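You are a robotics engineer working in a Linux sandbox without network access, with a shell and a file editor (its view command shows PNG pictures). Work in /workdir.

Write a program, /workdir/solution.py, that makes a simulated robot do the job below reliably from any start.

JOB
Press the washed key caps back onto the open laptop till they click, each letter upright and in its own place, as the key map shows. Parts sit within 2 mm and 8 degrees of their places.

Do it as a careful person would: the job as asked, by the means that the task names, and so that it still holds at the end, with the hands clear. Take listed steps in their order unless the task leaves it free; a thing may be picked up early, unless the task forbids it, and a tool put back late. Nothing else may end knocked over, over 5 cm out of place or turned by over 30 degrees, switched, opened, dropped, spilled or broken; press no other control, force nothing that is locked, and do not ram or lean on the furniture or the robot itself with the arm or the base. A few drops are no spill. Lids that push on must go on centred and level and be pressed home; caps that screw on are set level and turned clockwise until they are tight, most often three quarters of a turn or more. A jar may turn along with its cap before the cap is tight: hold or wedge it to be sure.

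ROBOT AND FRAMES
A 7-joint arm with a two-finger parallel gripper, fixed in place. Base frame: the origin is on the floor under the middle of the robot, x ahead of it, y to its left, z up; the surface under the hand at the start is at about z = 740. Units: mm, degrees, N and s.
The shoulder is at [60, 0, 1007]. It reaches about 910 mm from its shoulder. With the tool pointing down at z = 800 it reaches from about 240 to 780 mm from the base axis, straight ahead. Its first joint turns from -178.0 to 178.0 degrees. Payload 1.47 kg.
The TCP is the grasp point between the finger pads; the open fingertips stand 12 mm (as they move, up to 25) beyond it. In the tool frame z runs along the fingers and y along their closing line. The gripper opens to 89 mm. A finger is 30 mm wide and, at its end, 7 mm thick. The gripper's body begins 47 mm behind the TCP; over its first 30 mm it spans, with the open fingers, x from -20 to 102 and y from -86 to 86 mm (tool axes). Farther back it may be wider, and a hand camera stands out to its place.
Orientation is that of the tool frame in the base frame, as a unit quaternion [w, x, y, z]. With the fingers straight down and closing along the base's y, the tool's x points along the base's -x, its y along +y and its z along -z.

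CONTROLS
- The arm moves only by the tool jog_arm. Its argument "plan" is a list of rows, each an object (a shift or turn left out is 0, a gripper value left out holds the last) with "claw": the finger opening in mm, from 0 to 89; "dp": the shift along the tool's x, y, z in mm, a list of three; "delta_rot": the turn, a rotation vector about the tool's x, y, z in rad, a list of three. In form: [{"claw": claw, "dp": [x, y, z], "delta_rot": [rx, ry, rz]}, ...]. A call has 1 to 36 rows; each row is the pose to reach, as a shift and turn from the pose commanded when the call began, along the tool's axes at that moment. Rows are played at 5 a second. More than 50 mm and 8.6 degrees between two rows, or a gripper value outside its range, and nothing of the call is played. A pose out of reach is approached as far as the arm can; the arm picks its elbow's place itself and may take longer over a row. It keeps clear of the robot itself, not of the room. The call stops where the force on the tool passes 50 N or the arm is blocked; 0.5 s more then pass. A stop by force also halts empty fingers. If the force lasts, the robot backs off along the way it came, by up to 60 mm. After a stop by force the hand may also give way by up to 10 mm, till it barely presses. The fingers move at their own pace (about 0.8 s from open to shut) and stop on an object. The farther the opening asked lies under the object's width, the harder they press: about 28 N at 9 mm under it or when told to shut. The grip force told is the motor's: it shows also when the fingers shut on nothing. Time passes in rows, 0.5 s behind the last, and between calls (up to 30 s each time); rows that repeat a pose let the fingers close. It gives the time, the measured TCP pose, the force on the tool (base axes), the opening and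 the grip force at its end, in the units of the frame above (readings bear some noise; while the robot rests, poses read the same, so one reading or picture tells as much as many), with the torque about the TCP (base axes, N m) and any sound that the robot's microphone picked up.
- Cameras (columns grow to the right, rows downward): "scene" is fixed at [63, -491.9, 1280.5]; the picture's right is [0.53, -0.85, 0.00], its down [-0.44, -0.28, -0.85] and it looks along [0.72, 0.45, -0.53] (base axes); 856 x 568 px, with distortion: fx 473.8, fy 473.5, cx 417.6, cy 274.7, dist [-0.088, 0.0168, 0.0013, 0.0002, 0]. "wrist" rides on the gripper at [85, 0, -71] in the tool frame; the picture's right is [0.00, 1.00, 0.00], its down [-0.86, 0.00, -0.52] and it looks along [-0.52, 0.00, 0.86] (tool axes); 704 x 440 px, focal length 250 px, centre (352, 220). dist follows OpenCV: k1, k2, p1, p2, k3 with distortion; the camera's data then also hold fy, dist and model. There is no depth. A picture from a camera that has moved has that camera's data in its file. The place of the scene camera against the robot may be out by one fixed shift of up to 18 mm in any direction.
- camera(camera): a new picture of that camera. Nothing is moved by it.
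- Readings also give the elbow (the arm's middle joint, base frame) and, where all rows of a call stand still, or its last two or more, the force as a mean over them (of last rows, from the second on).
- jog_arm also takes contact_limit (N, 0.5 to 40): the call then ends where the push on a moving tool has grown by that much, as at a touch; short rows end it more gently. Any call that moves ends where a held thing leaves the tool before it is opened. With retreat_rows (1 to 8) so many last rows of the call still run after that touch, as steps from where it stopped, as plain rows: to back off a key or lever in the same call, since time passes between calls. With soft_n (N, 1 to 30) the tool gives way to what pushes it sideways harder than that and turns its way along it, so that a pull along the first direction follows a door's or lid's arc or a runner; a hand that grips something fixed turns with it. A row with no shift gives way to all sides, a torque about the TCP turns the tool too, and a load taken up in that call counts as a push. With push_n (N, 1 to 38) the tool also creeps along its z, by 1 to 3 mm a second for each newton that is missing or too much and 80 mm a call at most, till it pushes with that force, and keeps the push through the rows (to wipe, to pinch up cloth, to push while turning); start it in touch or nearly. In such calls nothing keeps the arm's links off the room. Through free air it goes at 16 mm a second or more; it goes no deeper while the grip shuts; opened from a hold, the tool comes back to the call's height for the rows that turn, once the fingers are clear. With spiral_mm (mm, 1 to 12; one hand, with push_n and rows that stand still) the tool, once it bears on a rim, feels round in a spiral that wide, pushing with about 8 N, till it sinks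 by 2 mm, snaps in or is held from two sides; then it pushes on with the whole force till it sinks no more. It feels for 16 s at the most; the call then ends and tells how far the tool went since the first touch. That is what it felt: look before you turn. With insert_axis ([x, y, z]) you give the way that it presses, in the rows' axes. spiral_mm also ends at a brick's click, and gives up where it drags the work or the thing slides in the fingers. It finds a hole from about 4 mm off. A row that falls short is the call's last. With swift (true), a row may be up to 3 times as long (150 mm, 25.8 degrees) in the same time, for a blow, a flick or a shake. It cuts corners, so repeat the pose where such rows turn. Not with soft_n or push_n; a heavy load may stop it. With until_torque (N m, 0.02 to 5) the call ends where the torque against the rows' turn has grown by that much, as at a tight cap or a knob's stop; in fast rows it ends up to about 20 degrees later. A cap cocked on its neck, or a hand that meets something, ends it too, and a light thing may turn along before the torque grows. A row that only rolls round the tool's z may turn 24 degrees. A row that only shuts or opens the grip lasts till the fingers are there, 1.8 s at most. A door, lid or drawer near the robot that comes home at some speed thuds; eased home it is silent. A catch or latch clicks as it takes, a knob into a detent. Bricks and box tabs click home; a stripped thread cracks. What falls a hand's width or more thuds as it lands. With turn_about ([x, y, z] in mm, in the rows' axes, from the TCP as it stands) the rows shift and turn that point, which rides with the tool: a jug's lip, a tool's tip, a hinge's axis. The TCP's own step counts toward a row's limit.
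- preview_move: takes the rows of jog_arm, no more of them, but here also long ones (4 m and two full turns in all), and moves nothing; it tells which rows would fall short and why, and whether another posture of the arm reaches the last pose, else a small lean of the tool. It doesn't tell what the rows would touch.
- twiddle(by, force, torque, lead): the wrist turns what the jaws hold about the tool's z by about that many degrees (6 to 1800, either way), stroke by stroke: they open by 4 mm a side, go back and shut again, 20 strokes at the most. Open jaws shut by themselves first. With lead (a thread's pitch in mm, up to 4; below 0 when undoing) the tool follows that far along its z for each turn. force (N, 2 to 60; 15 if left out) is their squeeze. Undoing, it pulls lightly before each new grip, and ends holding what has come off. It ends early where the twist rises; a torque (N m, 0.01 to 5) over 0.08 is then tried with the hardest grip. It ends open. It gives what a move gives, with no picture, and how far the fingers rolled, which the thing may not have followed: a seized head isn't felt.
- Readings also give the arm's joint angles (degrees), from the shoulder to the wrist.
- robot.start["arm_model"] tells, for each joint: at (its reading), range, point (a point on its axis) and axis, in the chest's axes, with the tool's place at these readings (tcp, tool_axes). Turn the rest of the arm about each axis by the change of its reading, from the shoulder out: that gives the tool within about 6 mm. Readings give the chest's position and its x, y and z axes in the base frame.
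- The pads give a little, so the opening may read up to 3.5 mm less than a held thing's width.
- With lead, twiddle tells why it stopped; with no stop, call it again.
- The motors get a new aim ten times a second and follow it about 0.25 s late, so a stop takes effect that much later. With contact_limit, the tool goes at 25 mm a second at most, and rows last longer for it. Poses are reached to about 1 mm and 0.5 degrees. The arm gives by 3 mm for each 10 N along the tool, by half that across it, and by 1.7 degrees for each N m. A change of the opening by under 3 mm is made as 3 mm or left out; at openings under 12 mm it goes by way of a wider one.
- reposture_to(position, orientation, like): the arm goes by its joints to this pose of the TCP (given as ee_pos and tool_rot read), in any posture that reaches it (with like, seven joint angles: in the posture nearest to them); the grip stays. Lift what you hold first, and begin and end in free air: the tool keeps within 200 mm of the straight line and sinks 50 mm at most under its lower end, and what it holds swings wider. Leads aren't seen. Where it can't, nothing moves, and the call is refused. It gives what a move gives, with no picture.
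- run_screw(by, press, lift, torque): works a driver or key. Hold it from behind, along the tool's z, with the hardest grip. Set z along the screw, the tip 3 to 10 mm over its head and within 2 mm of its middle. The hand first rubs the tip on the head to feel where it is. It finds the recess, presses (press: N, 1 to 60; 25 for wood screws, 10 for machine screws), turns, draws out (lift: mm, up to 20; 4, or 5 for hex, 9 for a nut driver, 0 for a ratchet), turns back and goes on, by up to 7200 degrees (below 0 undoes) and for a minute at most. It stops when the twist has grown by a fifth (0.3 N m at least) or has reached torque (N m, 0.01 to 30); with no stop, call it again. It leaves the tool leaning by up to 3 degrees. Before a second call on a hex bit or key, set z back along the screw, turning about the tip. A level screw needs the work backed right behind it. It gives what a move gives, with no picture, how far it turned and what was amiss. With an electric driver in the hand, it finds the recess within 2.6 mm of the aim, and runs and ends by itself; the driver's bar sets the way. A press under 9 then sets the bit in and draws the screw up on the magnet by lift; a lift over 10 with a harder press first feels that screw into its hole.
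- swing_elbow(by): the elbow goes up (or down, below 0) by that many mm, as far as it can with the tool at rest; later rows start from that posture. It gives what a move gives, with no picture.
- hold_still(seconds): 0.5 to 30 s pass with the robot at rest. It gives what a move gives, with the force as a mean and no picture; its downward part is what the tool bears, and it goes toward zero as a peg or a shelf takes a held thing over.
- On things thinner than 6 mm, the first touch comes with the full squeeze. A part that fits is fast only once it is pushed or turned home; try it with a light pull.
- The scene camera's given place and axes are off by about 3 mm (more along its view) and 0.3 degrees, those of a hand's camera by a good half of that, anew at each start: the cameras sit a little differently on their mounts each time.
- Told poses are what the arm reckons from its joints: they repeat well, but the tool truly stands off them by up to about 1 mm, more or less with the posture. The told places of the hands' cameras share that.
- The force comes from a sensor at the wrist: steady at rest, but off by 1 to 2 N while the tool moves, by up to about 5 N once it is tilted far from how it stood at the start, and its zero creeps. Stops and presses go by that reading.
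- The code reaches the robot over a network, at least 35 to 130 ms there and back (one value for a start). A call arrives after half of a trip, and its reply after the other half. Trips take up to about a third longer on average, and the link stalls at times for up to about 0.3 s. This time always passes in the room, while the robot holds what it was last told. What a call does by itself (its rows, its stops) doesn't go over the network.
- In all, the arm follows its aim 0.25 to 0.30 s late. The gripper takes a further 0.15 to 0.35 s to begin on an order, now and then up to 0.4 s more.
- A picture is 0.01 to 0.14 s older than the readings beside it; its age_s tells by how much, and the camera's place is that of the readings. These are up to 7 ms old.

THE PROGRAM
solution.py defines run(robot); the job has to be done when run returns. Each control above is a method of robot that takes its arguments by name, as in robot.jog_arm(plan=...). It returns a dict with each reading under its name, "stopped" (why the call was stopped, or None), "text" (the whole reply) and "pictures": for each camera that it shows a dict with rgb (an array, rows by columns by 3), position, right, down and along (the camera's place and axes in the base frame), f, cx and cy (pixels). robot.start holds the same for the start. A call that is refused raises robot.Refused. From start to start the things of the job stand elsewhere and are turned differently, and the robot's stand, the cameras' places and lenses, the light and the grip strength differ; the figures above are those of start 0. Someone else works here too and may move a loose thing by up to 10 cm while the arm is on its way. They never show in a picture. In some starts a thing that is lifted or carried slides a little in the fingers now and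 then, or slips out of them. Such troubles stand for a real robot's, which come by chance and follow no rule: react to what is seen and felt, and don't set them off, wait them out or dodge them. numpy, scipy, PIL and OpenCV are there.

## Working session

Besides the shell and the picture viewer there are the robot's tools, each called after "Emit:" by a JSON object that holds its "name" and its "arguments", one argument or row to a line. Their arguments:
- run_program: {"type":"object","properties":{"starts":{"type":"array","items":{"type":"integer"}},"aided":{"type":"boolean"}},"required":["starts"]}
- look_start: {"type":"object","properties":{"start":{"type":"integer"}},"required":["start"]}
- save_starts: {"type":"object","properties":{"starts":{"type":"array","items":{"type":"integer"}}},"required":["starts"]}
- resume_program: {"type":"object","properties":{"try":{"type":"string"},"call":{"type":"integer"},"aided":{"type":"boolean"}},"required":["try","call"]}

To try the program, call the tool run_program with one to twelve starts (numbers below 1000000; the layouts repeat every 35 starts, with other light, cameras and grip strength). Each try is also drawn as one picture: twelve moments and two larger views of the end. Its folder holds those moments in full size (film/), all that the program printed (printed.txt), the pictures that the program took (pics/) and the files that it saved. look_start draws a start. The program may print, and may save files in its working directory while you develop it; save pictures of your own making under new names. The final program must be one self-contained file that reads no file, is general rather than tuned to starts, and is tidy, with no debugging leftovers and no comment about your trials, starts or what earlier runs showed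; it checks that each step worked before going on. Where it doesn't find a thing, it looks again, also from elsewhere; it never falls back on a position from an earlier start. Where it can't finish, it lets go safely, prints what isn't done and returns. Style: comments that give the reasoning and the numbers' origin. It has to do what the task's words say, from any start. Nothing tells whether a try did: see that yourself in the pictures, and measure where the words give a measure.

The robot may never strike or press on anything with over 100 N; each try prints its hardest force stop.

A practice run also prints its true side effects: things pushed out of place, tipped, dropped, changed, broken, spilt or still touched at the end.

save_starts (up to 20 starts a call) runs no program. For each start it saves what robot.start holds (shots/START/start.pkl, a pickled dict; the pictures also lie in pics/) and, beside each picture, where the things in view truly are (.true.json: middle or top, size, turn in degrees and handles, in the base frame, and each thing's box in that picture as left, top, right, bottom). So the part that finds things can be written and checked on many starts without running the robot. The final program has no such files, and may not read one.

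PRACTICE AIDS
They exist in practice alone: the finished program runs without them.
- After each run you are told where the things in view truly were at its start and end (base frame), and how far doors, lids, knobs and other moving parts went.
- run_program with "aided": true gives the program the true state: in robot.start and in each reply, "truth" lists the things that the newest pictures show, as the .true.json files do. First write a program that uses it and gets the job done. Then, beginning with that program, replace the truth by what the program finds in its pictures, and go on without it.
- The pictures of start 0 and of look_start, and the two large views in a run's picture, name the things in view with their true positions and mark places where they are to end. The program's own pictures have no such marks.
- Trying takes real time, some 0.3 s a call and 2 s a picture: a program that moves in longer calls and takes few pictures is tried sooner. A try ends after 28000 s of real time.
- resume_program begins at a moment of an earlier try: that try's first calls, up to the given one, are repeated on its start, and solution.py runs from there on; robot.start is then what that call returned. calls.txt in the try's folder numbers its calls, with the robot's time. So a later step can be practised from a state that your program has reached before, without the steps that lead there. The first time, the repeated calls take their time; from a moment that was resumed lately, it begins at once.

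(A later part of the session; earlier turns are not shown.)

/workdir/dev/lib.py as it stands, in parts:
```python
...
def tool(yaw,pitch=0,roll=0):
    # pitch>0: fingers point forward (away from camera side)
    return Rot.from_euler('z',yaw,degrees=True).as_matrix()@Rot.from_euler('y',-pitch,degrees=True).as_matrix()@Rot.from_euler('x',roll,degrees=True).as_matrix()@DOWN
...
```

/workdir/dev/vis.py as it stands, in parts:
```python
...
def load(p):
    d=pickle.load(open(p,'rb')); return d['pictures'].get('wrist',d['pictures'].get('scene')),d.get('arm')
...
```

View /workdir/out/a.jpg

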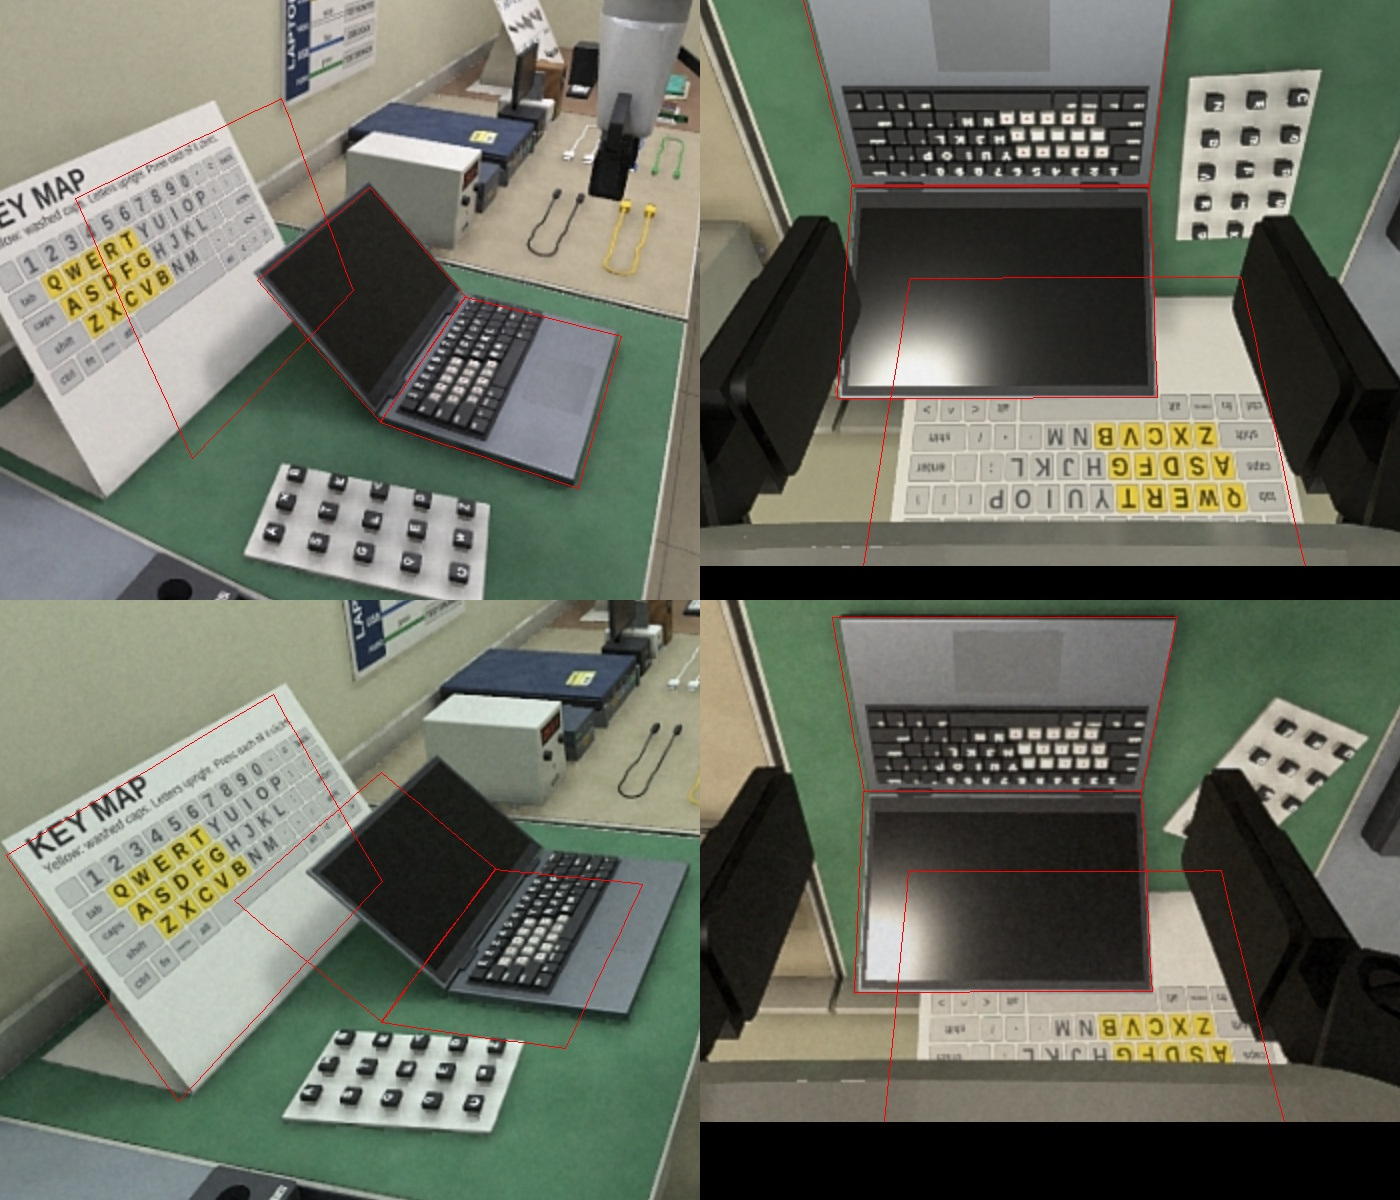

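```bash
cd /workdir; cat > dev/core.py <<'E'
"""Put the washed key caps back on the laptop, using the hand camera alone."""
import math
from typing import NamedTuple

import cv2
import numpy as np
from scipy.ndimage import maximum_filter
from scipy.optimize import least_squares
from scipy.spatial.transform import Rotation

UP = np.array([0.0, 0.0, 1.0])

# ---- The laptop, in its own frame: origin on the cross of Q's seat, x toward the screen, y left.
PITCH = 19.0
SEATS = {letter: np.array([-PITCH * row, -PITCH * (column + stagger), 0.0])
         for row, (letters, stagger) in enumerate((("QWERT", 0), ("ASDFG", 0.25), ("ZXCVB", 0.75)))
         for column, letter in enumerate(letters)}
LETTERS = list(SEATS)
MIDDLE = SEATS["D"]
KEY_TOP = 2.0
LOOSE_TOP = 3.2
PALM_REST = np.array([-100.0, 10.0, -4.5])
SEAT_OVER_TABLE = 21.0
TABLE = 740.0
PEG_TOP = -0.7

# ---- The hand
TIP = 24.5
HALF_FINGER = 15.0
GRIP_DEPTH = 3.3
CAP = 16.0
OPEN, PINCH, LET_GO = 24.0, 12.0, 22.0
CARRY = 15.0

GLYPHS = {
@@GLYPHS@@
}


class Trouble(Exception):
    """A step did not work out; the caller looks again and retries."""


def wrap(angle):
    return (angle + 180.0) % 360.0 - 180.0


def turn(axis, angle):
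    return Rotation.from_euler(axis, angle, degrees=True).as_matrix()


class Frame(NamedTuple):
    """A level frame: x points along the heading yaw (a letter's 'up'), y to its left."""
    origin: np.ndarray
    yaw: float

    def at(self, local):
        return self.origin + np.asarray(local, float) @ turn("z", self.yaw).T

    def local(self, point):
        return (point - self.origin) @ turn("z", self.yaw)

    def moved(self, local, yaw=0.0):
        return Frame(self.at(local), self.yaw + yaw)


class Pose(NamedTuple):
    """A pose of the tool."""
    tcp: np.ndarray
    yaw: float
    lean: float

    @property
    def axes(self):
        return turn("z", self.yaw) @ turn("y", -self.lean) @ np.diag([-1.0, 1.0, -1.0])

    def at(self, local):
        return self.tcp + np.asarray(local, float) @ self.axes.T

    def shifted(self, by):
        return self._replace(tcp=self.tcp + by)

    def toward(self, other, share):
        return Pose(*(a + (b - a) * share for a, b in zip(self, other)))

    @property
    def low_edge(self):
        return self.at([HALF_FINGER * np.sign(self.lean), 0, TIP])

    def with_edge_at(self, height):
        return self.shifted((height - self.low_edge[2]) * UP)


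def pose_for(local, point, yaw, lean):
    """The pose that brings a point of the tool frame to a point of the base frame."""
    return Pose(point - Pose(np.zeros(3), yaw, lean).at(local), yaw, lean)


def tool_axes(reading):
    w, x, y, z = reading["tool_rot"]
    return Rotation.from_quat([x, y, z, w]).as_matrix()


# ---------------------------------------------------------------------------------- pictures
class View:
    def __init__(self, picture, reading, mount):
        self.picture, self.reading = picture, reading
        self.tcp, self.tool = np.array(reading["ee_pos"], float), tool_axes(reading)
        self.told_axes = np.column_stack([picture[k] for k in ("right", "down", "along")])
        self.lens = np.array([[picture["f"], 0, picture["cx"] - 0.5],
                              [0, picture["f"], picture["cy"] - 0.5], [0, 0, 1]])
        rgb = picture["rgb"].astype(np.float32)
        self.grey = rgb.mean(2)
        self.red = rgb[..., 0] - rgb[..., 1]
        self.light = 2 * rgb.max(2) - rgb.min(2)
        self.remount(mount)

    def remount(self, mount):
        self.position = self.tcp + self.tool @ mount[:3]
        self.matrix = self.lens @ (self.told_axes @ Rotation.from_rotvec(mount[3:]).as_matrix()).T

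    def project(self, points):
        p = (points - self.position) @ self.matrix.T
        return p[..., :2] / p[..., 2:]

    def along_ray(self, point, height):
        ray = point - self.position
        return self.position + ray * (height - self.position[2]) / ray[2]

    def flatten(self, image, frame, half, scale):
        size = int(round(2 * half * scale))
        edge = (size - 1) / 2 / scale
        corner = frame.at([edge, edge, 0])
        forward, left, _ = turn("z", frame.yaw).T
        warp = self.matrix @ np.column_stack([-left / scale, -forward / scale, corner - self.position])
        return cv2.warpPerspective(image, warp, (size, size),
                                   flags=cv2.INTER_CUBIC | cv2.WARP_INVERSE_MAP)


def plane_grid(half, scale):
    size = int(round(2 * half * scale))
    ticks = ((size - 1) / 2 - np.arange(size)) / scale
    return np.meshgrid(ticks, ticks, indexing="ij")


def draw(shape, half, scale, blur):
    """Template of shape(x, y), drawn finely, blurred by blur mm and sampled at scale px/mm."""
    fine = shape(*plane_grid(half, 4 * scale)).astype(np.float32)
    fine = cv2.GaussianBlur(fine, (0, 0), 4 * scale * blur, borderType=cv2.BORDER_REPLICATE)
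    return cv2.resize(fine, None, fx=0.25, fy=0.25, interpolation=cv2.INTER_AREA)


def box(x, y, half_x, half_y):
    return (abs(x) < half_x) & (abs(y) < half_y)


def glyph_shape(letter):
    width, bottom, top, strokes = GLYPHS[letter]

    def shape(x, y):
        at = -y + 1j * x
        ink = np.zeros(x.shape, bool)
        for stroke in strokes.split("/"):
            points = [complex(*map(float, pair.split(","))) for pair in stroke.split()]
            for a, b in zip(points, points[1:]):
                ink |= abs(at - a - np.clip(((at - a) / (b - a)).real, 0, 1) * (b - a)) < width / 2
        return ink & (x > bottom) & (x < top)
    return shape


def cross_shape(x, y):
    return box(x, y, 2.4, 0.6) | box(x, y, 0.6, 2.4)


def around_seats(shape):
    return lambda x, y: sum(shape(x - dx, y - dy) for dx, dy, _ in (s - MIDDLE for s in SEATS.values()))


def keyboard_shape(x, y):
    seats = around_seats(lambda x, y: box(x, y, 6.5, 6.5))(x, y)
    return seats + 0.4 * ((x < -49) | (x > 49))


def board_shape(x, y):
    pegs = box((x + 20) % 40 - 20, (y + 19) % 38 - 19, 9, 9) & box(x, y, 100, 57)
    return box(x, y, 102, 60) & ~pegs


FINE, COARSE = 3.0, 0.4
LETTER_PICTURES = {letter: [draw(glyph_shape(letter), 7, FINE, blur) for blur in (0.35, 0.75)]
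                   for letter in LETTERS}
CROSS_PICTURE = draw(cross_shape, 4, FINE, 0.5)
CROSSES_PICTURE = draw(around_seats(cross_shape), 56, 1.0, 1.2)
KEYBOARD_PICTURE = draw(keyboard_shape, 75, COARSE, 2.0)
BOARD_PICTURE = draw(board_shape, 115, COARSE, 2.5)
GLYPH_MIDDLE = np.array([2.1, 2.2, 0.0])


def vertex(values, i):
    """Offset of a sampled peak from its highest sample i."""
    if not 0 < i < len(values) - 1:
        return 0.0
    a, b, c = values[i - 1:i + 2]
    return 0.5 * (a - c) / min(a - 2 * b + c, -1e-9)


def match(view, image, templates, scale, guess, reach, turns=(0.0,)):
    """Best (correlation, frame) of the templates within reach mm of guess, at the given turns."""
    found = []
    for angle in turns:
        frame = guess._replace(yaw=guess.yaw + angle)
        flat = view.flatten(image, frame, len(templates[0]) / scale / 2 + reach, scale)
        scores = max((cv2.matchTemplate(flat, t, cv2.TM_CCOEFF_NORMED) for t in templates), key=np.max)
        row, column = np.unravel_index(scores.argmax(), scores.shape)
        peak = np.array([row + vertex(scores[:, column], row), column + vertex(scores[row], column)])
        x, y = ((len(scores) - 1) / 2 - peak) / scale
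        found.append((float(scores.max()), frame.moved([x, y, 0])))
    best = int(np.argmax([score for score, _ in found]))
    score, frame = found[best]
    if len(turns) > 2:
        frame = frame._replace(yaw=frame.yaw + vertex([s for s, _ in found], best) * (turns[1] - turns[0]))
    return score, frame


def match_letter(view, letter, guess, reach, turns=(0.0,)):
    return match(view, view.light, LETTER_PICTURES[letter], FINE, guess, reach, turns)


def match_cross(view, guess, reach):
    return match(view, view.red, [CROSS_PICTURE], FINE, guess, reach)


def glyph_spots(view, centre, half):
    """Places that look like a light mark on a dark ground, strongest first."""
    frame = Frame(centre, 0.0)
    flat = view.flatten(view.light, frame, half, 1.0)
    ground = cv2.morphologyEx(flat, cv2.MORPH_OPEN, cv2.getStructuringElement(cv2.MORPH_ELLIPSE, (11, 11)))
    ink = cv2.GaussianBlur((flat - ground) / (np.maximum(ground, 0) + 40), (0, 0), 2.5)
    peaks = (ink == maximum_filter(ink, 9)) & (ink > 0.15)
    x, y = plane_grid(half, 1.0)
    order = np.argsort(-ink[peaks])
    return frame.at(np.column_stack([x[peaks], y[peaks], 0 * x[peaks]])[order])


def read_cap(view, spot):
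    """(correlation, letter, frame) of the cap whose letter lies at spot."""
    bank = np.array([t.ravel() - t.mean() for letter in LETTERS for t in LETTER_PICTURES[letter]])
    bank /= np.linalg.norm(bank, axis=1, keepdims=True)
    shape = LETTER_PICTURES[LETTERS[0]][0].shape
    rough = {}
    for yaw in np.arange(0.0, 360.0, 10.0):
        frame = Frame(spot, yaw).moved(-GLYPH_MIDDLE)
        flat = view.flatten(view.light, frame, 9, FINE)
        windows = np.lib.stride_tricks.sliding_window_view(flat, shape)[::2, ::2].reshape(-1, bank.shape[1])
        windows = windows - windows.mean(1, keepdims=True)
        scores = (windows @ bank.T) / (np.linalg.norm(windows, axis=1, keepdims=True) + 1e-6)
        for letter, score in zip(LETTERS, scores.max(0).reshape(len(LETTERS), -1).max(1)):
            if score > rough.get(letter, (-2,))[0]:
                rough[letter] = score, frame
    fits = []
    for letter in sorted(rough, key=lambda k: -rough[k][0])[:3]:
        score, frame = match_letter(view, letter, rough[letter][1], 3, np.arange(-9.0, 10, 3))
        fits.append((score, letter, frame))
    return max(fits, key=lambda fit: fit[0])


def triangulate(views, points):
    """The point nearest to the rays from the views through the points, and how far they miss it."""
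    rays = [(p - v.position) / np.linalg.norm(p - v.position) for v, p in zip(views, points)]
    across = [np.eye(3) - np.outer(r, r) for r in rays]
    point = np.linalg.solve(sum(across), sum(a @ v.position for a, v in zip(across, views)))
    return point, max(np.linalg.norm(a @ (point - v.position)) for a, v in zip(across, views))


# --------------------------------------------------------------------------------------- arm
class Arm:
    def __init__(self, robot):
        self.robot = robot
        self.reading = start = robot.start
        self.shoulder = (np.array(start["chest position"])
                         + np.array(start["arm_model"]["point"][0]) @ np.array(start["chest axes"]))
        self.mount = np.r_[(start["pictures"]["wrist"]["position"] - start["ee_pos"]) @ tool_axes(start),
                           np.zeros(3)]
        self.snaps = 0
        self.adopt_reading()

    def bearing(self, point):
        x, y, _ = point - self.shoulder
        return math.degrees(math.atan2(y, x))

    def adopt_reading(self):
        axes, tcp = tool_axes(self.reading), np.array(self.reading["ee_pos"], float)
        yaw = math.degrees(math.atan2(-axes[0, 1], axes[1, 1]))
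        natural = self.bearing(tcp) - 180 - self.reading["joint angles"][6]
        self.pose = Pose(tcp, natural + wrap(yaw - natural), math.degrees(math.asin(-axes[2, 0])))
        self.axes = axes

    @property
    def measured(self):
        return self.pose._replace(tcp=np.array(self.reading["ee_pos"], float))

    def stretch(self, pose):
        flange = pose.at([0, 0, -247.0]) - self.shoulder
        along = flange @ pose.axes[:, 2]
        return math.hypot(along, math.sqrt(flange @ flange - along ** 2) - 76.0) / 649.0

    def roll(self, pose):
        return self.bearing(pose.at([0, 0, -150.0])) - 180 - pose.yaw

    def row(self, pose):
        return {"dp": ((pose.tcp - self.pose.tcp) @ self.axes).tolist(),
                "delta_rot": Rotation.from_matrix(self.axes.T @ pose.axes).as_rotvec().tolist()}

    def steps(self, route, step, angle=8.0):
        poses, last = [], self.pose
        for goal in route:
            count = max(1, math.ceil(np.linalg.norm(goal.tcp - last.tcp) / step),
                        math.ceil(math.hypot(goal.yaw - last.yaw, goal.lean - last.lean) / angle))
            poses += [last.toward(goal, (i + 1) / count) for i in range(count)]
            last = goal
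        return poses

    def reaches(self, route):
        plan = [self.row(p) for p in self.steps(route, 1000.0, 120.0)]
        try:
            return "fall short" not in self.robot.preview_move(plan=plan)["text"]
        except self.robot.Refused:
            return False

    def note(self, reading):
        self.reading = reading
        self.snaps += any(word in str(reading.get("heard", "")) for word in ("snap", "click"))

    def move(self, *route, step=45.0, claw=None, linger=0, touch=None):
        poses = self.steps(route, step)
        poses += poses[-1:] * linger
        for first in range(0, len(poses), 36):
            part, begin = poses[first:first + 36], self.pose
            plan = [self.row(p) | ({} if claw is None else {"claw": claw}) for p in part]
            self.note(self.robot.jog_arm(plan=plan, **({"contact_limit": touch} if touch else {})))
            stopped = self.reading["stopped"]
            if stopped and touch and "as was asked" in stopped:
                way = part[-1].tcp - begin.tcp
                self.pose = begin.toward(part[-1], (self.measured.tcp - begin.tcp) @ way / (way @ way))
                self.axes = self.pose.axes
                return True
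            if stopped or "out of reach" in self.reading["text"]:
                text = self.reading["text"]
                self.adopt_reading()
                raise Trouble(f"the arm stopped short ({stopped or 'out of reach'})")
            self.pose, self.axes = part[-1], part[-1].axes
        return False

    def settle(self):
        self.note(self.robot.hold_still(seconds=0.5))

    def grip(self, opening):
        self.move(self.pose, claw=opening, linger=2)
        return self.reading["width"]

    def aim(self, goal, tolerance=0.5):
        """Go to goal, then take out what the arm misses it by."""
        self.move(goal.shifted(self.pose.tcp - self.measured.tcp), step=4.0, linger=1)
        for _ in range(2):
            miss = goal.tcp - self.measured.tcp
            if np.linalg.norm(miss) < tolerance:
                break
            self.move(self.pose.shifted(miss), linger=1)

    def look(self):
        self.settle()
        return View(self.robot.camera(camera="wrist")["pictures"]["wrist"], self.reading, self.mount)


# --------------------------------------------------------------------------------------- job
class Grasp(NamedTuple):
    pick: Pose
    place: Pose
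    hold: np.ndarray


class Job:
    def __init__(self, robot):
        self.arm = Arm(robot)
        self.laptop = None
        self.board = None
        self.caps = {}
        self.done = set()

    def seat(self, letter, height=0.0):
        return self.laptop.moved(SEATS[letter] + height * UP)

    # ---- moving among the things
    def is_clear(self, pose, opening=OPEN):
        half = 42 + opening / 2
        outline = [[x, side * y, z] for side in (-1, -0.5, 0, 0.5, 1) for x, y, z in (
            (15, opening / 2 + 10, TIP), (-15, opening / 2 + 10, TIP), (20, half, -47), (-20, half, -47),
            (102, 30, -47), (110, 30, -77), (60, 30, -77), (-75, 30, -90), (-40, half, -90))]
        x, y, z = self.laptop.local(pose.at(outline)).T
        in_screen = (y < 55) & (y > -260) & (x > 40) & (z < np.minimum((x - 45) * 0.88, 132) + 6)
        in_map = (x > 215 + 0.35 * (z + 20)) & (z < 260)
        return not (in_screen | in_map).any()

    def can_take(self, pose, opening=OPEN):
        return (self.arm.stretch(pose) < 0.982 and abs(self.arm.roll(pose)) < 195
                and self.is_clear(pose, opening))

    def effort(self, begin, pose):
        return (abs(pose.yaw - begin.yaw) + 4 * max(0.0, abs(self.arm.roll(pose)) - 150)
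                + 8000 * max(0.0, self.arm.stretch(pose) - 0.955))

    def route(self, begin, goal):
        def raised(pose):
            return pose.with_edge_at(max(pose.low_edge[2], self.laptop.origin[2] + CARRY))

        def drawn_back(pose):
            beyond = max(0.0, self.laptop.local(pose.low_edge)[0])
            return pose.shifted(-beyond * turn("z", self.laptop.yaw)[:, 0])
        first, last = raised(begin), raised(goal)
        if not all(self.is_clear(p) and self.arm.stretch(p) < 0.985
                   for p in (first.toward(last, share) for share in np.linspace(0.05, 0.95, 19))):
            route = [first, drawn_back(first), drawn_back(last), last, goal]
        else:
            route = [first, last, goal]
        return [p for p, before in zip(route, [begin] + route)
                if p is goal or np.linalg.norm(p.tcp - before.tcp) + abs(p.yaw - before.yaw) > 0.5]

    def travel(self, goal, **options):
        self.arm.move(*self.route(self.arm.pose, goal), **options)

    def go_to_any(self, poses, opening=OPEN, **options):
        """poses: (extra cost, pose)"""
        ways = [(cost + self.effort(self.arm.pose, p), p) for cost, pose in poses
                for p in (pose._replace(yaw=wrap(pose.yaw) + n) for n in (-720, -360, 0, 360))
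                if self.can_take(p, opening)]
        for _, pose in sorted(ways, key=lambda way: way[0])[:12]:
            if self.arm.reaches(self.route(self.arm.pose, pose)):
                return self.travel(pose, **options)
        raise Trouble("no posture reaches the place")

    def look_down_on(self, point, yaws, height=140.0):
        poses = []
        for yaw in yaws:
            for lean in (-25.0, -12.0, 0.0):
                for back in (0.0, 30.0, 60.0):
                    over = Frame(point + height * UP, self.arm.bearing(point)).at([-back, 0, 0])
                    eye = Frame(over, yaw).at([15.0, 0, 0])
                    poses.append((5 * (lean + 25) + 4 * back, pose_for(self.arm.mount[:3], eye, yaw, lean)))
        self.go_to_any(poses, opening=89.0, claw=89.0)
        return self.arm.look()

    # ---- the laptop
    def overviews(self):
        arm = self.arm
        yield View(arm.robot.start["pictures"]["wrist"], arm.robot.start, arm.mount)
        first = arm.bearing(arm.pose.tcp)
        for bearing in (first, first - 30, first - 60, first + 30):
            high = Frame(arm.shoulder, bearing).at([400.0, 0, TABLE + 340 - arm.shoulder[2]])
            goal = Pose(high, bearing + (-45 if arm.roll(arm.pose) < 0 else -315), -10.0)
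            arm.move(arm.pose.shifted(max(0.0, high[2] - arm.pose.tcp[2]) * UP), goal, claw=0.0)
            yield arm.look()

    def crosses(self, view, guess):
        _, middle = match(view, view.red, [CROSSES_PICTURE], 1.0, guess.moved(MIDDLE), 30, np.arange(-9.0, 10, 1.5))
        laptop = middle.moved(-MIDDLE)
        fits = {k: match_cross(view, laptop.moved(s), 5) for k, s in SEATS.items()}
        return laptop, {k: view.project(frame.origin) for k, (score, frame) in fits.items() if score > 0.7}

    def fit_laptop(self, sightings):
        arm, told = self.arm, self.arm.mount

        def errors(p):
            laptop, mount, out = Frame(p[:3], p[3]), told + p[4:10], []
            for (view, pixels), slip in zip(sightings, p[10:].reshape(-1, 3)):
                view.remount(mount)
                seats = laptop.at([SEATS[k] for k in pixels]) + slip
                out.append((view.project(seats) - list(pixels.values())).ravel() / 0.15)
            return np.concatenate(out + [p[4:7] / 1.5, p[7:10] / 0.003, p[10:] / 0.2])
        first = np.r_[self.laptop.origin, self.laptop.yaw, np.zeros(6 + 3 * len(sightings))]
        fit = least_squares(errors, first, loss="soft_l1", x_scale="jac")
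        print("DBG fit", fit.x[:10].round(3), fit.x[10:].round(2), np.sqrt(np.mean(fit.fun ** 2)).round(2))
        return Frame(fit.x[:3], fit.x[3]), told + fit.x[4:10]

    def find_laptop(self):
        arm = self.arm
        for view in self.overviews():
            below = Frame(np.r_[view.tcp[:2], TABLE + SEAT_OVER_TABLE], arm.bearing(view.tcp))
            score, middle = match(view, view.grey, [KEYBOARD_PICTURE], COARSE, below.moved([150, 0, 0]),
                                  650, np.arange(-180.0, 180, 4))
            print("DBG keyboard", score, middle)
            if score < 0.6:
                continue
            if abs(wrap(middle.yaw - arm.bearing(middle.origin))) > 90:
                middle = middle._replace(yaw=middle.yaw + 180)
            self.laptop = middle._replace(yaw=wrap(middle.yaw)).moved(-MIDDLE)
            view = self.look_down_on(middle.origin, [self.laptop.yaw + a for a in (90, 180, 270)], 170.0)
            self.laptop, pixels = self.crosses(view, self.laptop)
            print("DBG crosses", len(pixels))
            if len(pixels) >= 12:
                self.laptop, _ = self.fit_laptop([(view, pixels)])
                return
        raise Trouble("the keyboard's bare seats are not to be seen")

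    def calibrate(self):
        arm, sightings = self.arm, []
        sides = (90, 180, 270) if arm.roll(arm.pose) > 0 else (270, 180, 90)
        for side in sides:
            yaw = self.laptop.yaw + side
            over = Frame(self.laptop.at(MIDDLE + [-25, 0, 25]), yaw).at([45, 0, 0])
            self.go_to_any([(0, pose_for([0, 0, TIP], over, yaw, 0.0))], opening=89.0, claw=89.0)
            view = arm.look()
            sightings.append((view, self.crosses(view, self.laptop)[1]))
        print("DBG seen", [len(p) for _, p in sightings])
        if min(len(pixels) for _, pixels in sightings) < 8:
            raise Trouble("too few seats seen to measure the keyboard")
        self.laptop, arm.mount = self.fit_laptop(sightings)

        over = pose_for([0, 0, TIP], self.laptop.at(PALM_REST + 7 * UP), arm.pose.yaw, 0.0)
        self.travel(over, claw=CAP)
        error = self.feel(14.0) - self.laptop.at(PALM_REST)[2]
        print("DBG touch error", error)
        arm.mount[2] -= error
        self.laptop = self.laptop.moved(error * UP)

    def feel(self, depth):
        """Height of what lies under the fingertips."""
        arm = self.arm
        if not arm.move(arm.pose.shifted(-depth * UP), step=0.7, touch=2.0):
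            raise Trouble("nothing felt under the fingers")
        arm.move(arm.pose.shifted(-1.0 * UP), linger=1)
        print("DBG feel", arm.reading["wrist_force"], arm.measured.low_edge)
        return arm.measured.low_edge[2]

    def laptop_in(self, view):
        """The laptop's frame as this view has it."""
        shifts = []
        for letter in LETTERS:
            if letter in self.done:
                guess = self.seat(letter, KEY_TOP)
                score, frame = match_letter(view, letter, guess, 3)
            else:
                guess = self.seat(letter)
                score, frame = match_cross(view, guess, 3)
            if score > 0.8:
                shifts.append(frame.origin - guess.origin)
        print("DBG marks", len(shifts), np.median(shifts, 0).round(2) if shifts else None, np.std(shifts, 0).round(2) if shifts else None)
        shift = np.median(shifts, 0) if len(shifts) >= 2 else np.zeros(3)
        return Frame(self.laptop.origin + shift, self.laptop.yaw)

    # ---- the caps
    def find_board(self):
        beside = self.laptop.at([-30, 170, PEG_TOP])
        view = self.look_down_on(beside, [self.laptop.yaw + 180], 260.0)
        score, self.board = match(view, view.grey, [BOARD_PICTURE], COARSE, Frame(beside - 8 * UP, 0.0),
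                                  300, np.arange(-90.0, 90, 4))
        self.board = self.board.moved(8 * UP)
        print("DBG board", score, self.board)

    def survey(self, point, yaw):
        """Read the caps round a point and measure them from two sides."""
        across = turn("z", yaw)[:, 1]
        one, two = (self.look_down_on(point + side * 25 * across, [yaw, yaw + 180]) for side in (-1, 1))
        found = {}
        for first, second in ((one, two), (two, one)):
            for spot in glyph_spots(first, point, 150):
                x, y, _ = self.laptop.local(spot)
                if -70 < x < 32 and y < 40:
                    continue
                score, letter, frame = read_cap(first, spot)
                if score < 0.8 or score < found.get(letter, (0,))[0]:
                    continue
                again, other = max((match_letter(second, letter, frame._replace(origin=first.along_ray(frame.origin, z)), 2)
                                    for z in point[2] + np.arange(-18, 14, 4)), key=lambda fit: fit[0])
                top, miss = triangulate([first, second], [frame.origin, other.origin])
                if again > 0.8 and miss < 1.0:
                    found[letter] = score, Frame(top, frame.yaw)
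        for letter, (score, frame) in found.items():
            print("DBG cap", letter, round(score, 3), frame.origin.round(1), round(wrap(frame.yaw), 1))
            self.caps[letter] = frame
        pegs = [f.origin[2] - self.laptop.origin[2] for _, f in found.values()]
        print("DBG peg level", np.median(pegs) if pegs else None)

    def find_cap(self, letter):
        if letter not in self.caps:
            self.find_board()
            self.survey(self.board.origin, self.board.yaw)
        if letter not in self.caps:
            raise Trouble("cap not found")
        return self.caps[letter]

    def plan_grasp(self, letter, cap):
        ways, seat = [], self.seat(letter)
        for lean in (0.0, 8.0, -8.0, 12.0, -12.0, 15.0, -15.0):
            hold = np.array([(HALF_FINGER - CAP / 2) * np.sign(lean), 0, TIP - GRIP_DEPTH / math.cos(math.radians(lean))])
            for side in (0, 90, 180, 270):
                picks, places = ([p for p in (pose_for(hold, frame.origin, wrap(frame.yaw + side) + n, lean) for n in (-720, -360, 0, 360))
                                  if self.can_take(p)] for frame in (cap, seat.moved(6 * UP)))
                ways += [(12 * abs(lean) + 0.5 * self.effort(self.arm.pose, a) + self.effort(a, b), Grasp(a, b, hold))
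                         for a in picks for b in places]
        for _, grasp in sorted(ways, key=lambda way: way[0])[:12]:
            if self.arm.reaches(self.route(self.arm.pose, grasp.pick) + self.route(grasp.pick, grasp.place)):
                return grasp
        raise Trouble("no grasp reaches both the cap and its seat")

    def pick(self, letter):
        arm, cap = self.arm, self.find_cap(letter)
        grasp = self.plan_grasp(letter, cap)
        print("DBG grasp", letter, round(grasp.pick.yaw), round(grasp.place.yaw), grasp.pick.lean, round(arm.stretch(grasp.pick), 3), round(arm.stretch(grasp.place), 3))
        self.travel(grasp.pick.with_edge_at(cap.origin[2] + 7), claw=OPEN)
        view = arm.look()
        score, seen = match_letter(view, letter, cap, 4, np.arange(-8.0, 9, 4))
        print("DBG hover", round(score, 3), cap.local(seen.origin).round(2), round(seen.yaw - cap.yaw, 1), arm.reading["joint angles"])
        del self.caps[letter]
        if score < 0.8 or np.linalg.norm(seen.origin - cap.origin) > 2.5:
            self.caps.clear()
            raise Trouble("the cap is not where it was")
        goal = grasp.pick.shifted(seen.origin - cap.origin)
        arm.aim(goal.with_edge_at(cap.origin[2] + 2), tolerance=0.8)
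        if arm.move(arm.pose.shifted((goal.tcp[2] - arm.measured.tcp[2]) * UP), step=2.0, touch=4.0, linger=1):
            raise Trouble("the fingers met something beside the cap")
        width = arm.grip(PINCH)
        hold = (seen.origin - arm.measured.tcp) @ arm.axes
        print("DBG grip", width, arm.reading["gripper_force"], hold.round(2), arm.reading["wrist_force"])
        arm.move(arm.pose.shifted(6 * UP), step=3.0)
        if abs(arm.reading["width"] - CAP) > 2:
            raise Trouble("the cap is not in the fingers")
        return grasp._replace(hold=hold * [1, 0, 1])

    def place(self, letter, grasp):
        arm = self.arm
        floor = self.laptop.origin[2] + KEY_TOP + 0.9
        self.travel(grasp.place.with_edge_at(floor + 7), step=30.0)
        view = arm.look()
        expected = Frame(arm.measured.at(grasp.hold), self.laptop.yaw)
        score, cap = match_letter(view, letter, expected, 5, np.arange(-8.0, 9, 4))
        print("DBG held", round(score, 3), ((cap.origin - expected.origin) @ arm.axes).round(2), round(cap.yaw - expected.yaw, 1), arm.reading["width"], arm.reading["joint angles"])
        if score < 0.75 or abs(arm.reading["width"] - CAP) > 2:
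            raise Trouble("the cap has left the fingers")
        laptop = self.laptop_in(view)
        goal = arm.measured.shifted((laptop.at(SEATS[letter]) - cap.origin) * [1, 1, 0])
        arm.aim(goal.with_edge_at(floor + 3.5))
        touched = arm.move(arm.pose.shifted((floor - arm.measured.low_edge[2]) * UP), step=1.0, touch=3.0, linger=1)
        print("DBG set", touched, (arm.measured.tcp - goal.with_edge_at(floor).tcp).round(2), arm.reading["wrist_force"])
        arm.grip(LET_GO)
        arm.move(arm.pose.shifted(12 * UP), step=6.0)

    def seated(self, letter, view, height):
        seat = self.laptop_in(view).moved(SEATS[letter] + height * UP)
        score, cap = match_letter(view, letter, seat, 4, np.arange(-12.0, 13, 4))
        print("DBG seated", letter, round(score, 3), seat.local(cap.origin).round(2), round(cap.yaw - seat.yaw, 1))
        return score > 0.75 and np.linalg.norm(cap.origin - seat.origin) < 1.8

    def press(self, letter):
        arm, over = self.arm, self.seat(letter, LOOSE_TOP + 9).origin
        self.go_to_any([(0, pose_for([HALF_FINGER * np.sign(lean), 0, TIP], over, arm.pose.yaw + a, lean))
                        for lean in (15.0, -15.0) for a in (0, 30, -30, 60, -60, 90, -90)], claw=0.0, linger=1)
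        arm.move(arm.pose.shifted(over - arm.measured.low_edge - 6.5 * UP), step=4.0)
        snaps = arm.snaps
        for force in (9.0, 16.0, 26.0):
            top = arm.pose
            arm.move(top.shifted(-(6 + force) * UP), step=0.9, touch=force)
            print("DBG press", force, arm.snaps - snaps, self.seat(letter).local(arm.measured.low_edge).round(2), arm.reading["wrist_force"], arm.reading.get("heard"))
            arm.move(top)
            if arm.snaps > snaps:
                return
        raise Trouble("the cap did not click")

    def fit(self, letter):
        self.place(letter, self.pick(letter))
        if not self.seated(letter, self.arm.look(), LOOSE_TOP):
            raise Trouble("the cap does not lie on its seat")
        self.press(letter)
        self.done.add(letter)

    def run(self):
        self.find_laptop()
        self.calibrate()
        for _ in range(3):
            for letter in LETTERS:
                if letter not in self.done:
                    try:
                        self.fit(letter)
                    except Trouble as trouble:
                        print(f"{letter}: {trouble}")
                        self.arm.grip(OPEN)
                        self.arm.move(self.arm.pose.shifted(20 * UP))
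        view = self.look_down_on(self.laptop.at(MIDDLE), [self.laptop.yaw + a for a in (90, 180, 270)], 130.0)
        good = [k for k in LETTERS if self.seated(k, view, KEY_TOP) and k in self.done]
        print("done:", "".join(good), len(good))


def run(robot):
    Job(robot).run()
E
python3 - <<'E'
import pickle
res=pickle.load(open('/workdir/out/strokes.pkl','rb'))
t='\n'.join('    "%s": (%g, %g, %g, "%s"),'%(ch,*p,' / '.join(' '.join('%g,%g'%(x+0,y+0) for x,y in s) for s in S)) for ch,(p,S) in res.items())
s=open('/workdir/dev/core.py').read().replace('@@GLYPHS@@',t); open('/workdir/dev/core.py','w').write(s)
E
cat > dev/t7.py <<'E'
import sys,time; sys.path.insert(0,'dev')
t=time.time()
from core import *
print('import',time.time()-t)
import pickle
class R: pass
for s in range(35):
    r=R(); r.start=pickle.load(open(f'shots/{s}/start.pkl','rb')); j=Job(r); arm=j.arm
    view=next(j.overviews()); t=time.time()
    below = Frame(np.r_[view.tcp[:2], TABLE + SEAT_OVER_TABLE], arm.bearing(view.tcp))
    score, middle = match(view, view.grey, [KEYBOARD_PICTURE], COARSE, below.moved([150, 0, 0]),650, np.arange(-180.0, 180, 4))
    lap=middle.moved(-MIDDLE)
    sb,b= match(view, view.grey, [BOARD_PICTURE], COARSE, Frame(lap.at([-30,170,-8]), 0.0),300, np.arange(-90.0, 90, 4))
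    print(s,'%.2f'%score,lap.at([19,-99.75,0]).round(),round(wrap(lap.yaw),1),'| %.2f'%sb,b.origin.round(),round(b.yaw),'rel',lap.local(b.origin).round(),'yaw',round(arm.pose.yaw),round(time.time()-t,1))
E
python3 dev/t7.py
```

```text
import 0.8910624980926514
0 1.00 [552. 968. 761.] -114.7 | 1.00 [ 757. 1155.  753.] -90 rel [-237.    8.   -8.] yaw 0 1.0
1 1.00 [362. 590. 761.] -140.2 | 1.00 [294. 588. 753.] -86 rel [  73. -141.   -8.] yaw 0 0.8
2 1.00 [208. 709. 761.] -126.7 | 1.00 [367. 861. 753.] -90 rel [-197.  -63.   -8.] yaw 0 0.8
3 1.00 [237. 380. 761.] -95.2 | 1.00 [222. 446. 753.] -90 rel [ -45. -120.   -8.] yaw -360 0.8
4 1.00 [ 538. 1044.  761.] -125.7 | 1.00 [ 656. 1199.  753.] -72 rel [-175.  -94.   -8.] yaw 0 0.7
5 1.00 [276. 863. 761.] -134.1 | 1.00 [366. 980. 753.] -68 rel [-127. -116.   -8.] yaw 0 1.0
6 1.00 [543. 656. 761.] -136.7 | 1.00 [423. 620. 753.] -68 rel [ 132. -155.   -8.] yaw -360 0.8
7 1.00 [512. 866. 761.] -140.5 | 1.00 [609. 970. 753.] -73 rel [-122. -117.   -8.] yaw 0 0.7
8 1.00 [256. 309. 761.] -135.8 | 1.00 [292. 395. 753.] -68 rel [ -67. -137.   -8.] yaw -360 0.8
9 1.00 [212. 922. 761.] -117.9 | 1.00 [ 379. 1073.  753.] -84 rel [-193.  -23.   -8.] yaw 0 0.7
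10 1.00 [330. 559. 761.] -129.4 | 1.00 [409. 638. 753.] -76 rel [-92. -89.  -8.] yaw 0 0.8
11 1.00 [409. 491. 761.] -108.1 | 1.00 [604. 663. 753.] -90 rel [-204.   31.   -8.] yaw -360 0.8
12 1.00 [319. 398. 761.] -124.2 | 1.00 [473. 519. 753.] -80 rel [-168.  -39.   -8.] yaw -360 0.8
13 1.00 [277. 731. 761.] -139.7 | 1.00 [321. 805. 753.] -79 rel [ -63. -128.   -8.] yaw 0 0.9
14 1.00 [263. 518. 761.] -124.2 | 1.00 [384. 642. 753.] -72 rel [-152.  -70.   -8.] yaw 0 0.8
15 1.00 [ 346. 1135.  761.] -123.6 | 1.00 [ 421. 1275.  753.] -76 rel [-139. -115.   -8.] yaw 0 0.7
16 1.00 [130. 371. 761.] -87.2 | 1.00 [113. 499. 753.] -74 rel [-110. -111.   -8.] yaw 0 0.7
17 1.00 [277. 479. 761.] -132.4 | 1.00 [371. 558. 753.] -64 rel [-103.  -85.   -8.] yaw 0 0.8
18 1.00 [135. 343. 761.] -136.2 | 1.00 [399. 543. 753.] -60 rel [-310.  -61.   -8.] yaw -360 0.8
19 1.00 [460. 646. 761.] -133.8 | 1.00 [394. 604. 753.] -90 rel [  95. -119.   -8.] yaw -360 0.8
20 1.00 [238. 652. 761.] -142.0 | 1.00 [323. 729. 753.] -60 rel [ -96. -108.   -8.] yaw 0 0.8
21 1.00 [ 490. 1068.  761.] -75.2 | 1.00 [ 563. 1241.  753.] -84 rel [-129.   15.   -8.] yaw 0 0.7
22 1.00 [  99. -413.  761.] -72.6 | 1.00 [ 124. -353.  753.] -84 rel [-31. -59.  -8.] yaw -360 0.8
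23 1.00 [482. 633. 761.] -140.7 | 1.00 [578. 745. 753.] -86 rel [-126. -126.   -8.] yaw -360 0.8
24 1.00 [264. 577. 761.] -130.6 | 1.00 [338. 681. 753.] -76 rel [-108. -111.   -8.] yaw 0 0.8
25 1.00 [383. 855. 761.] -116.3 | 1.00 [366. 887. 753.] -90 rel [  -2. -129.   -8.] yaw 0 0.8
26 1.00 [ 224. 1053.  761.] -106.7 | 1.00 [ 267. 1052.  753.] -84 rel [  8. -59.  -8.] yaw 0 0.8
27 1.00 [343. 829. 761.] -136.4 | 1.00 [416. 917. 753.] -60 rel [ -95. -113.   -8.] yaw 0 0.8
28 1.00 [ 97. 247. 761.] -72.5 | 1.00 [162. 437. 753.] -90 rel [-143.   19.   -8.] yaw -360 0.8
29 1.00 [591. 462. 761.] -137.1 | 1.00 [671. 557. 753.] -72 rel [-105. -115.   -8.] yaw -360 0.7
30 1.00 [ 619. 1062.  761.] -132.0 | 1.00 [ 677. 1136.  753.] -68 rel [ -75. -106.   -8.] yaw 0 1.1
31 1.00 [238. 683. 761.] -98.9 | 1.00 [260. 757. 753.] -90 rel [-58. -90.  -8.] yaw 0 0.7
32 1.00 [223. 928. 761.] -119.2 | 1.00 [ 318. 1029.  753.] -64 rel [-116.  -67.   -8.] yaw 0 0.7
33 1.00 [284. 797. 761.] -129.3 | 1.00 [391. 910. 753.] -76 rel [-136.  -88.   -8.] yaw 0 0.8
34 1.00 [400. 929. 761.] -140.8 | 1.00 [ 453. 1022.  753.] -82 rel [ -81. -138.   -8.] yaw 0 0.8
```

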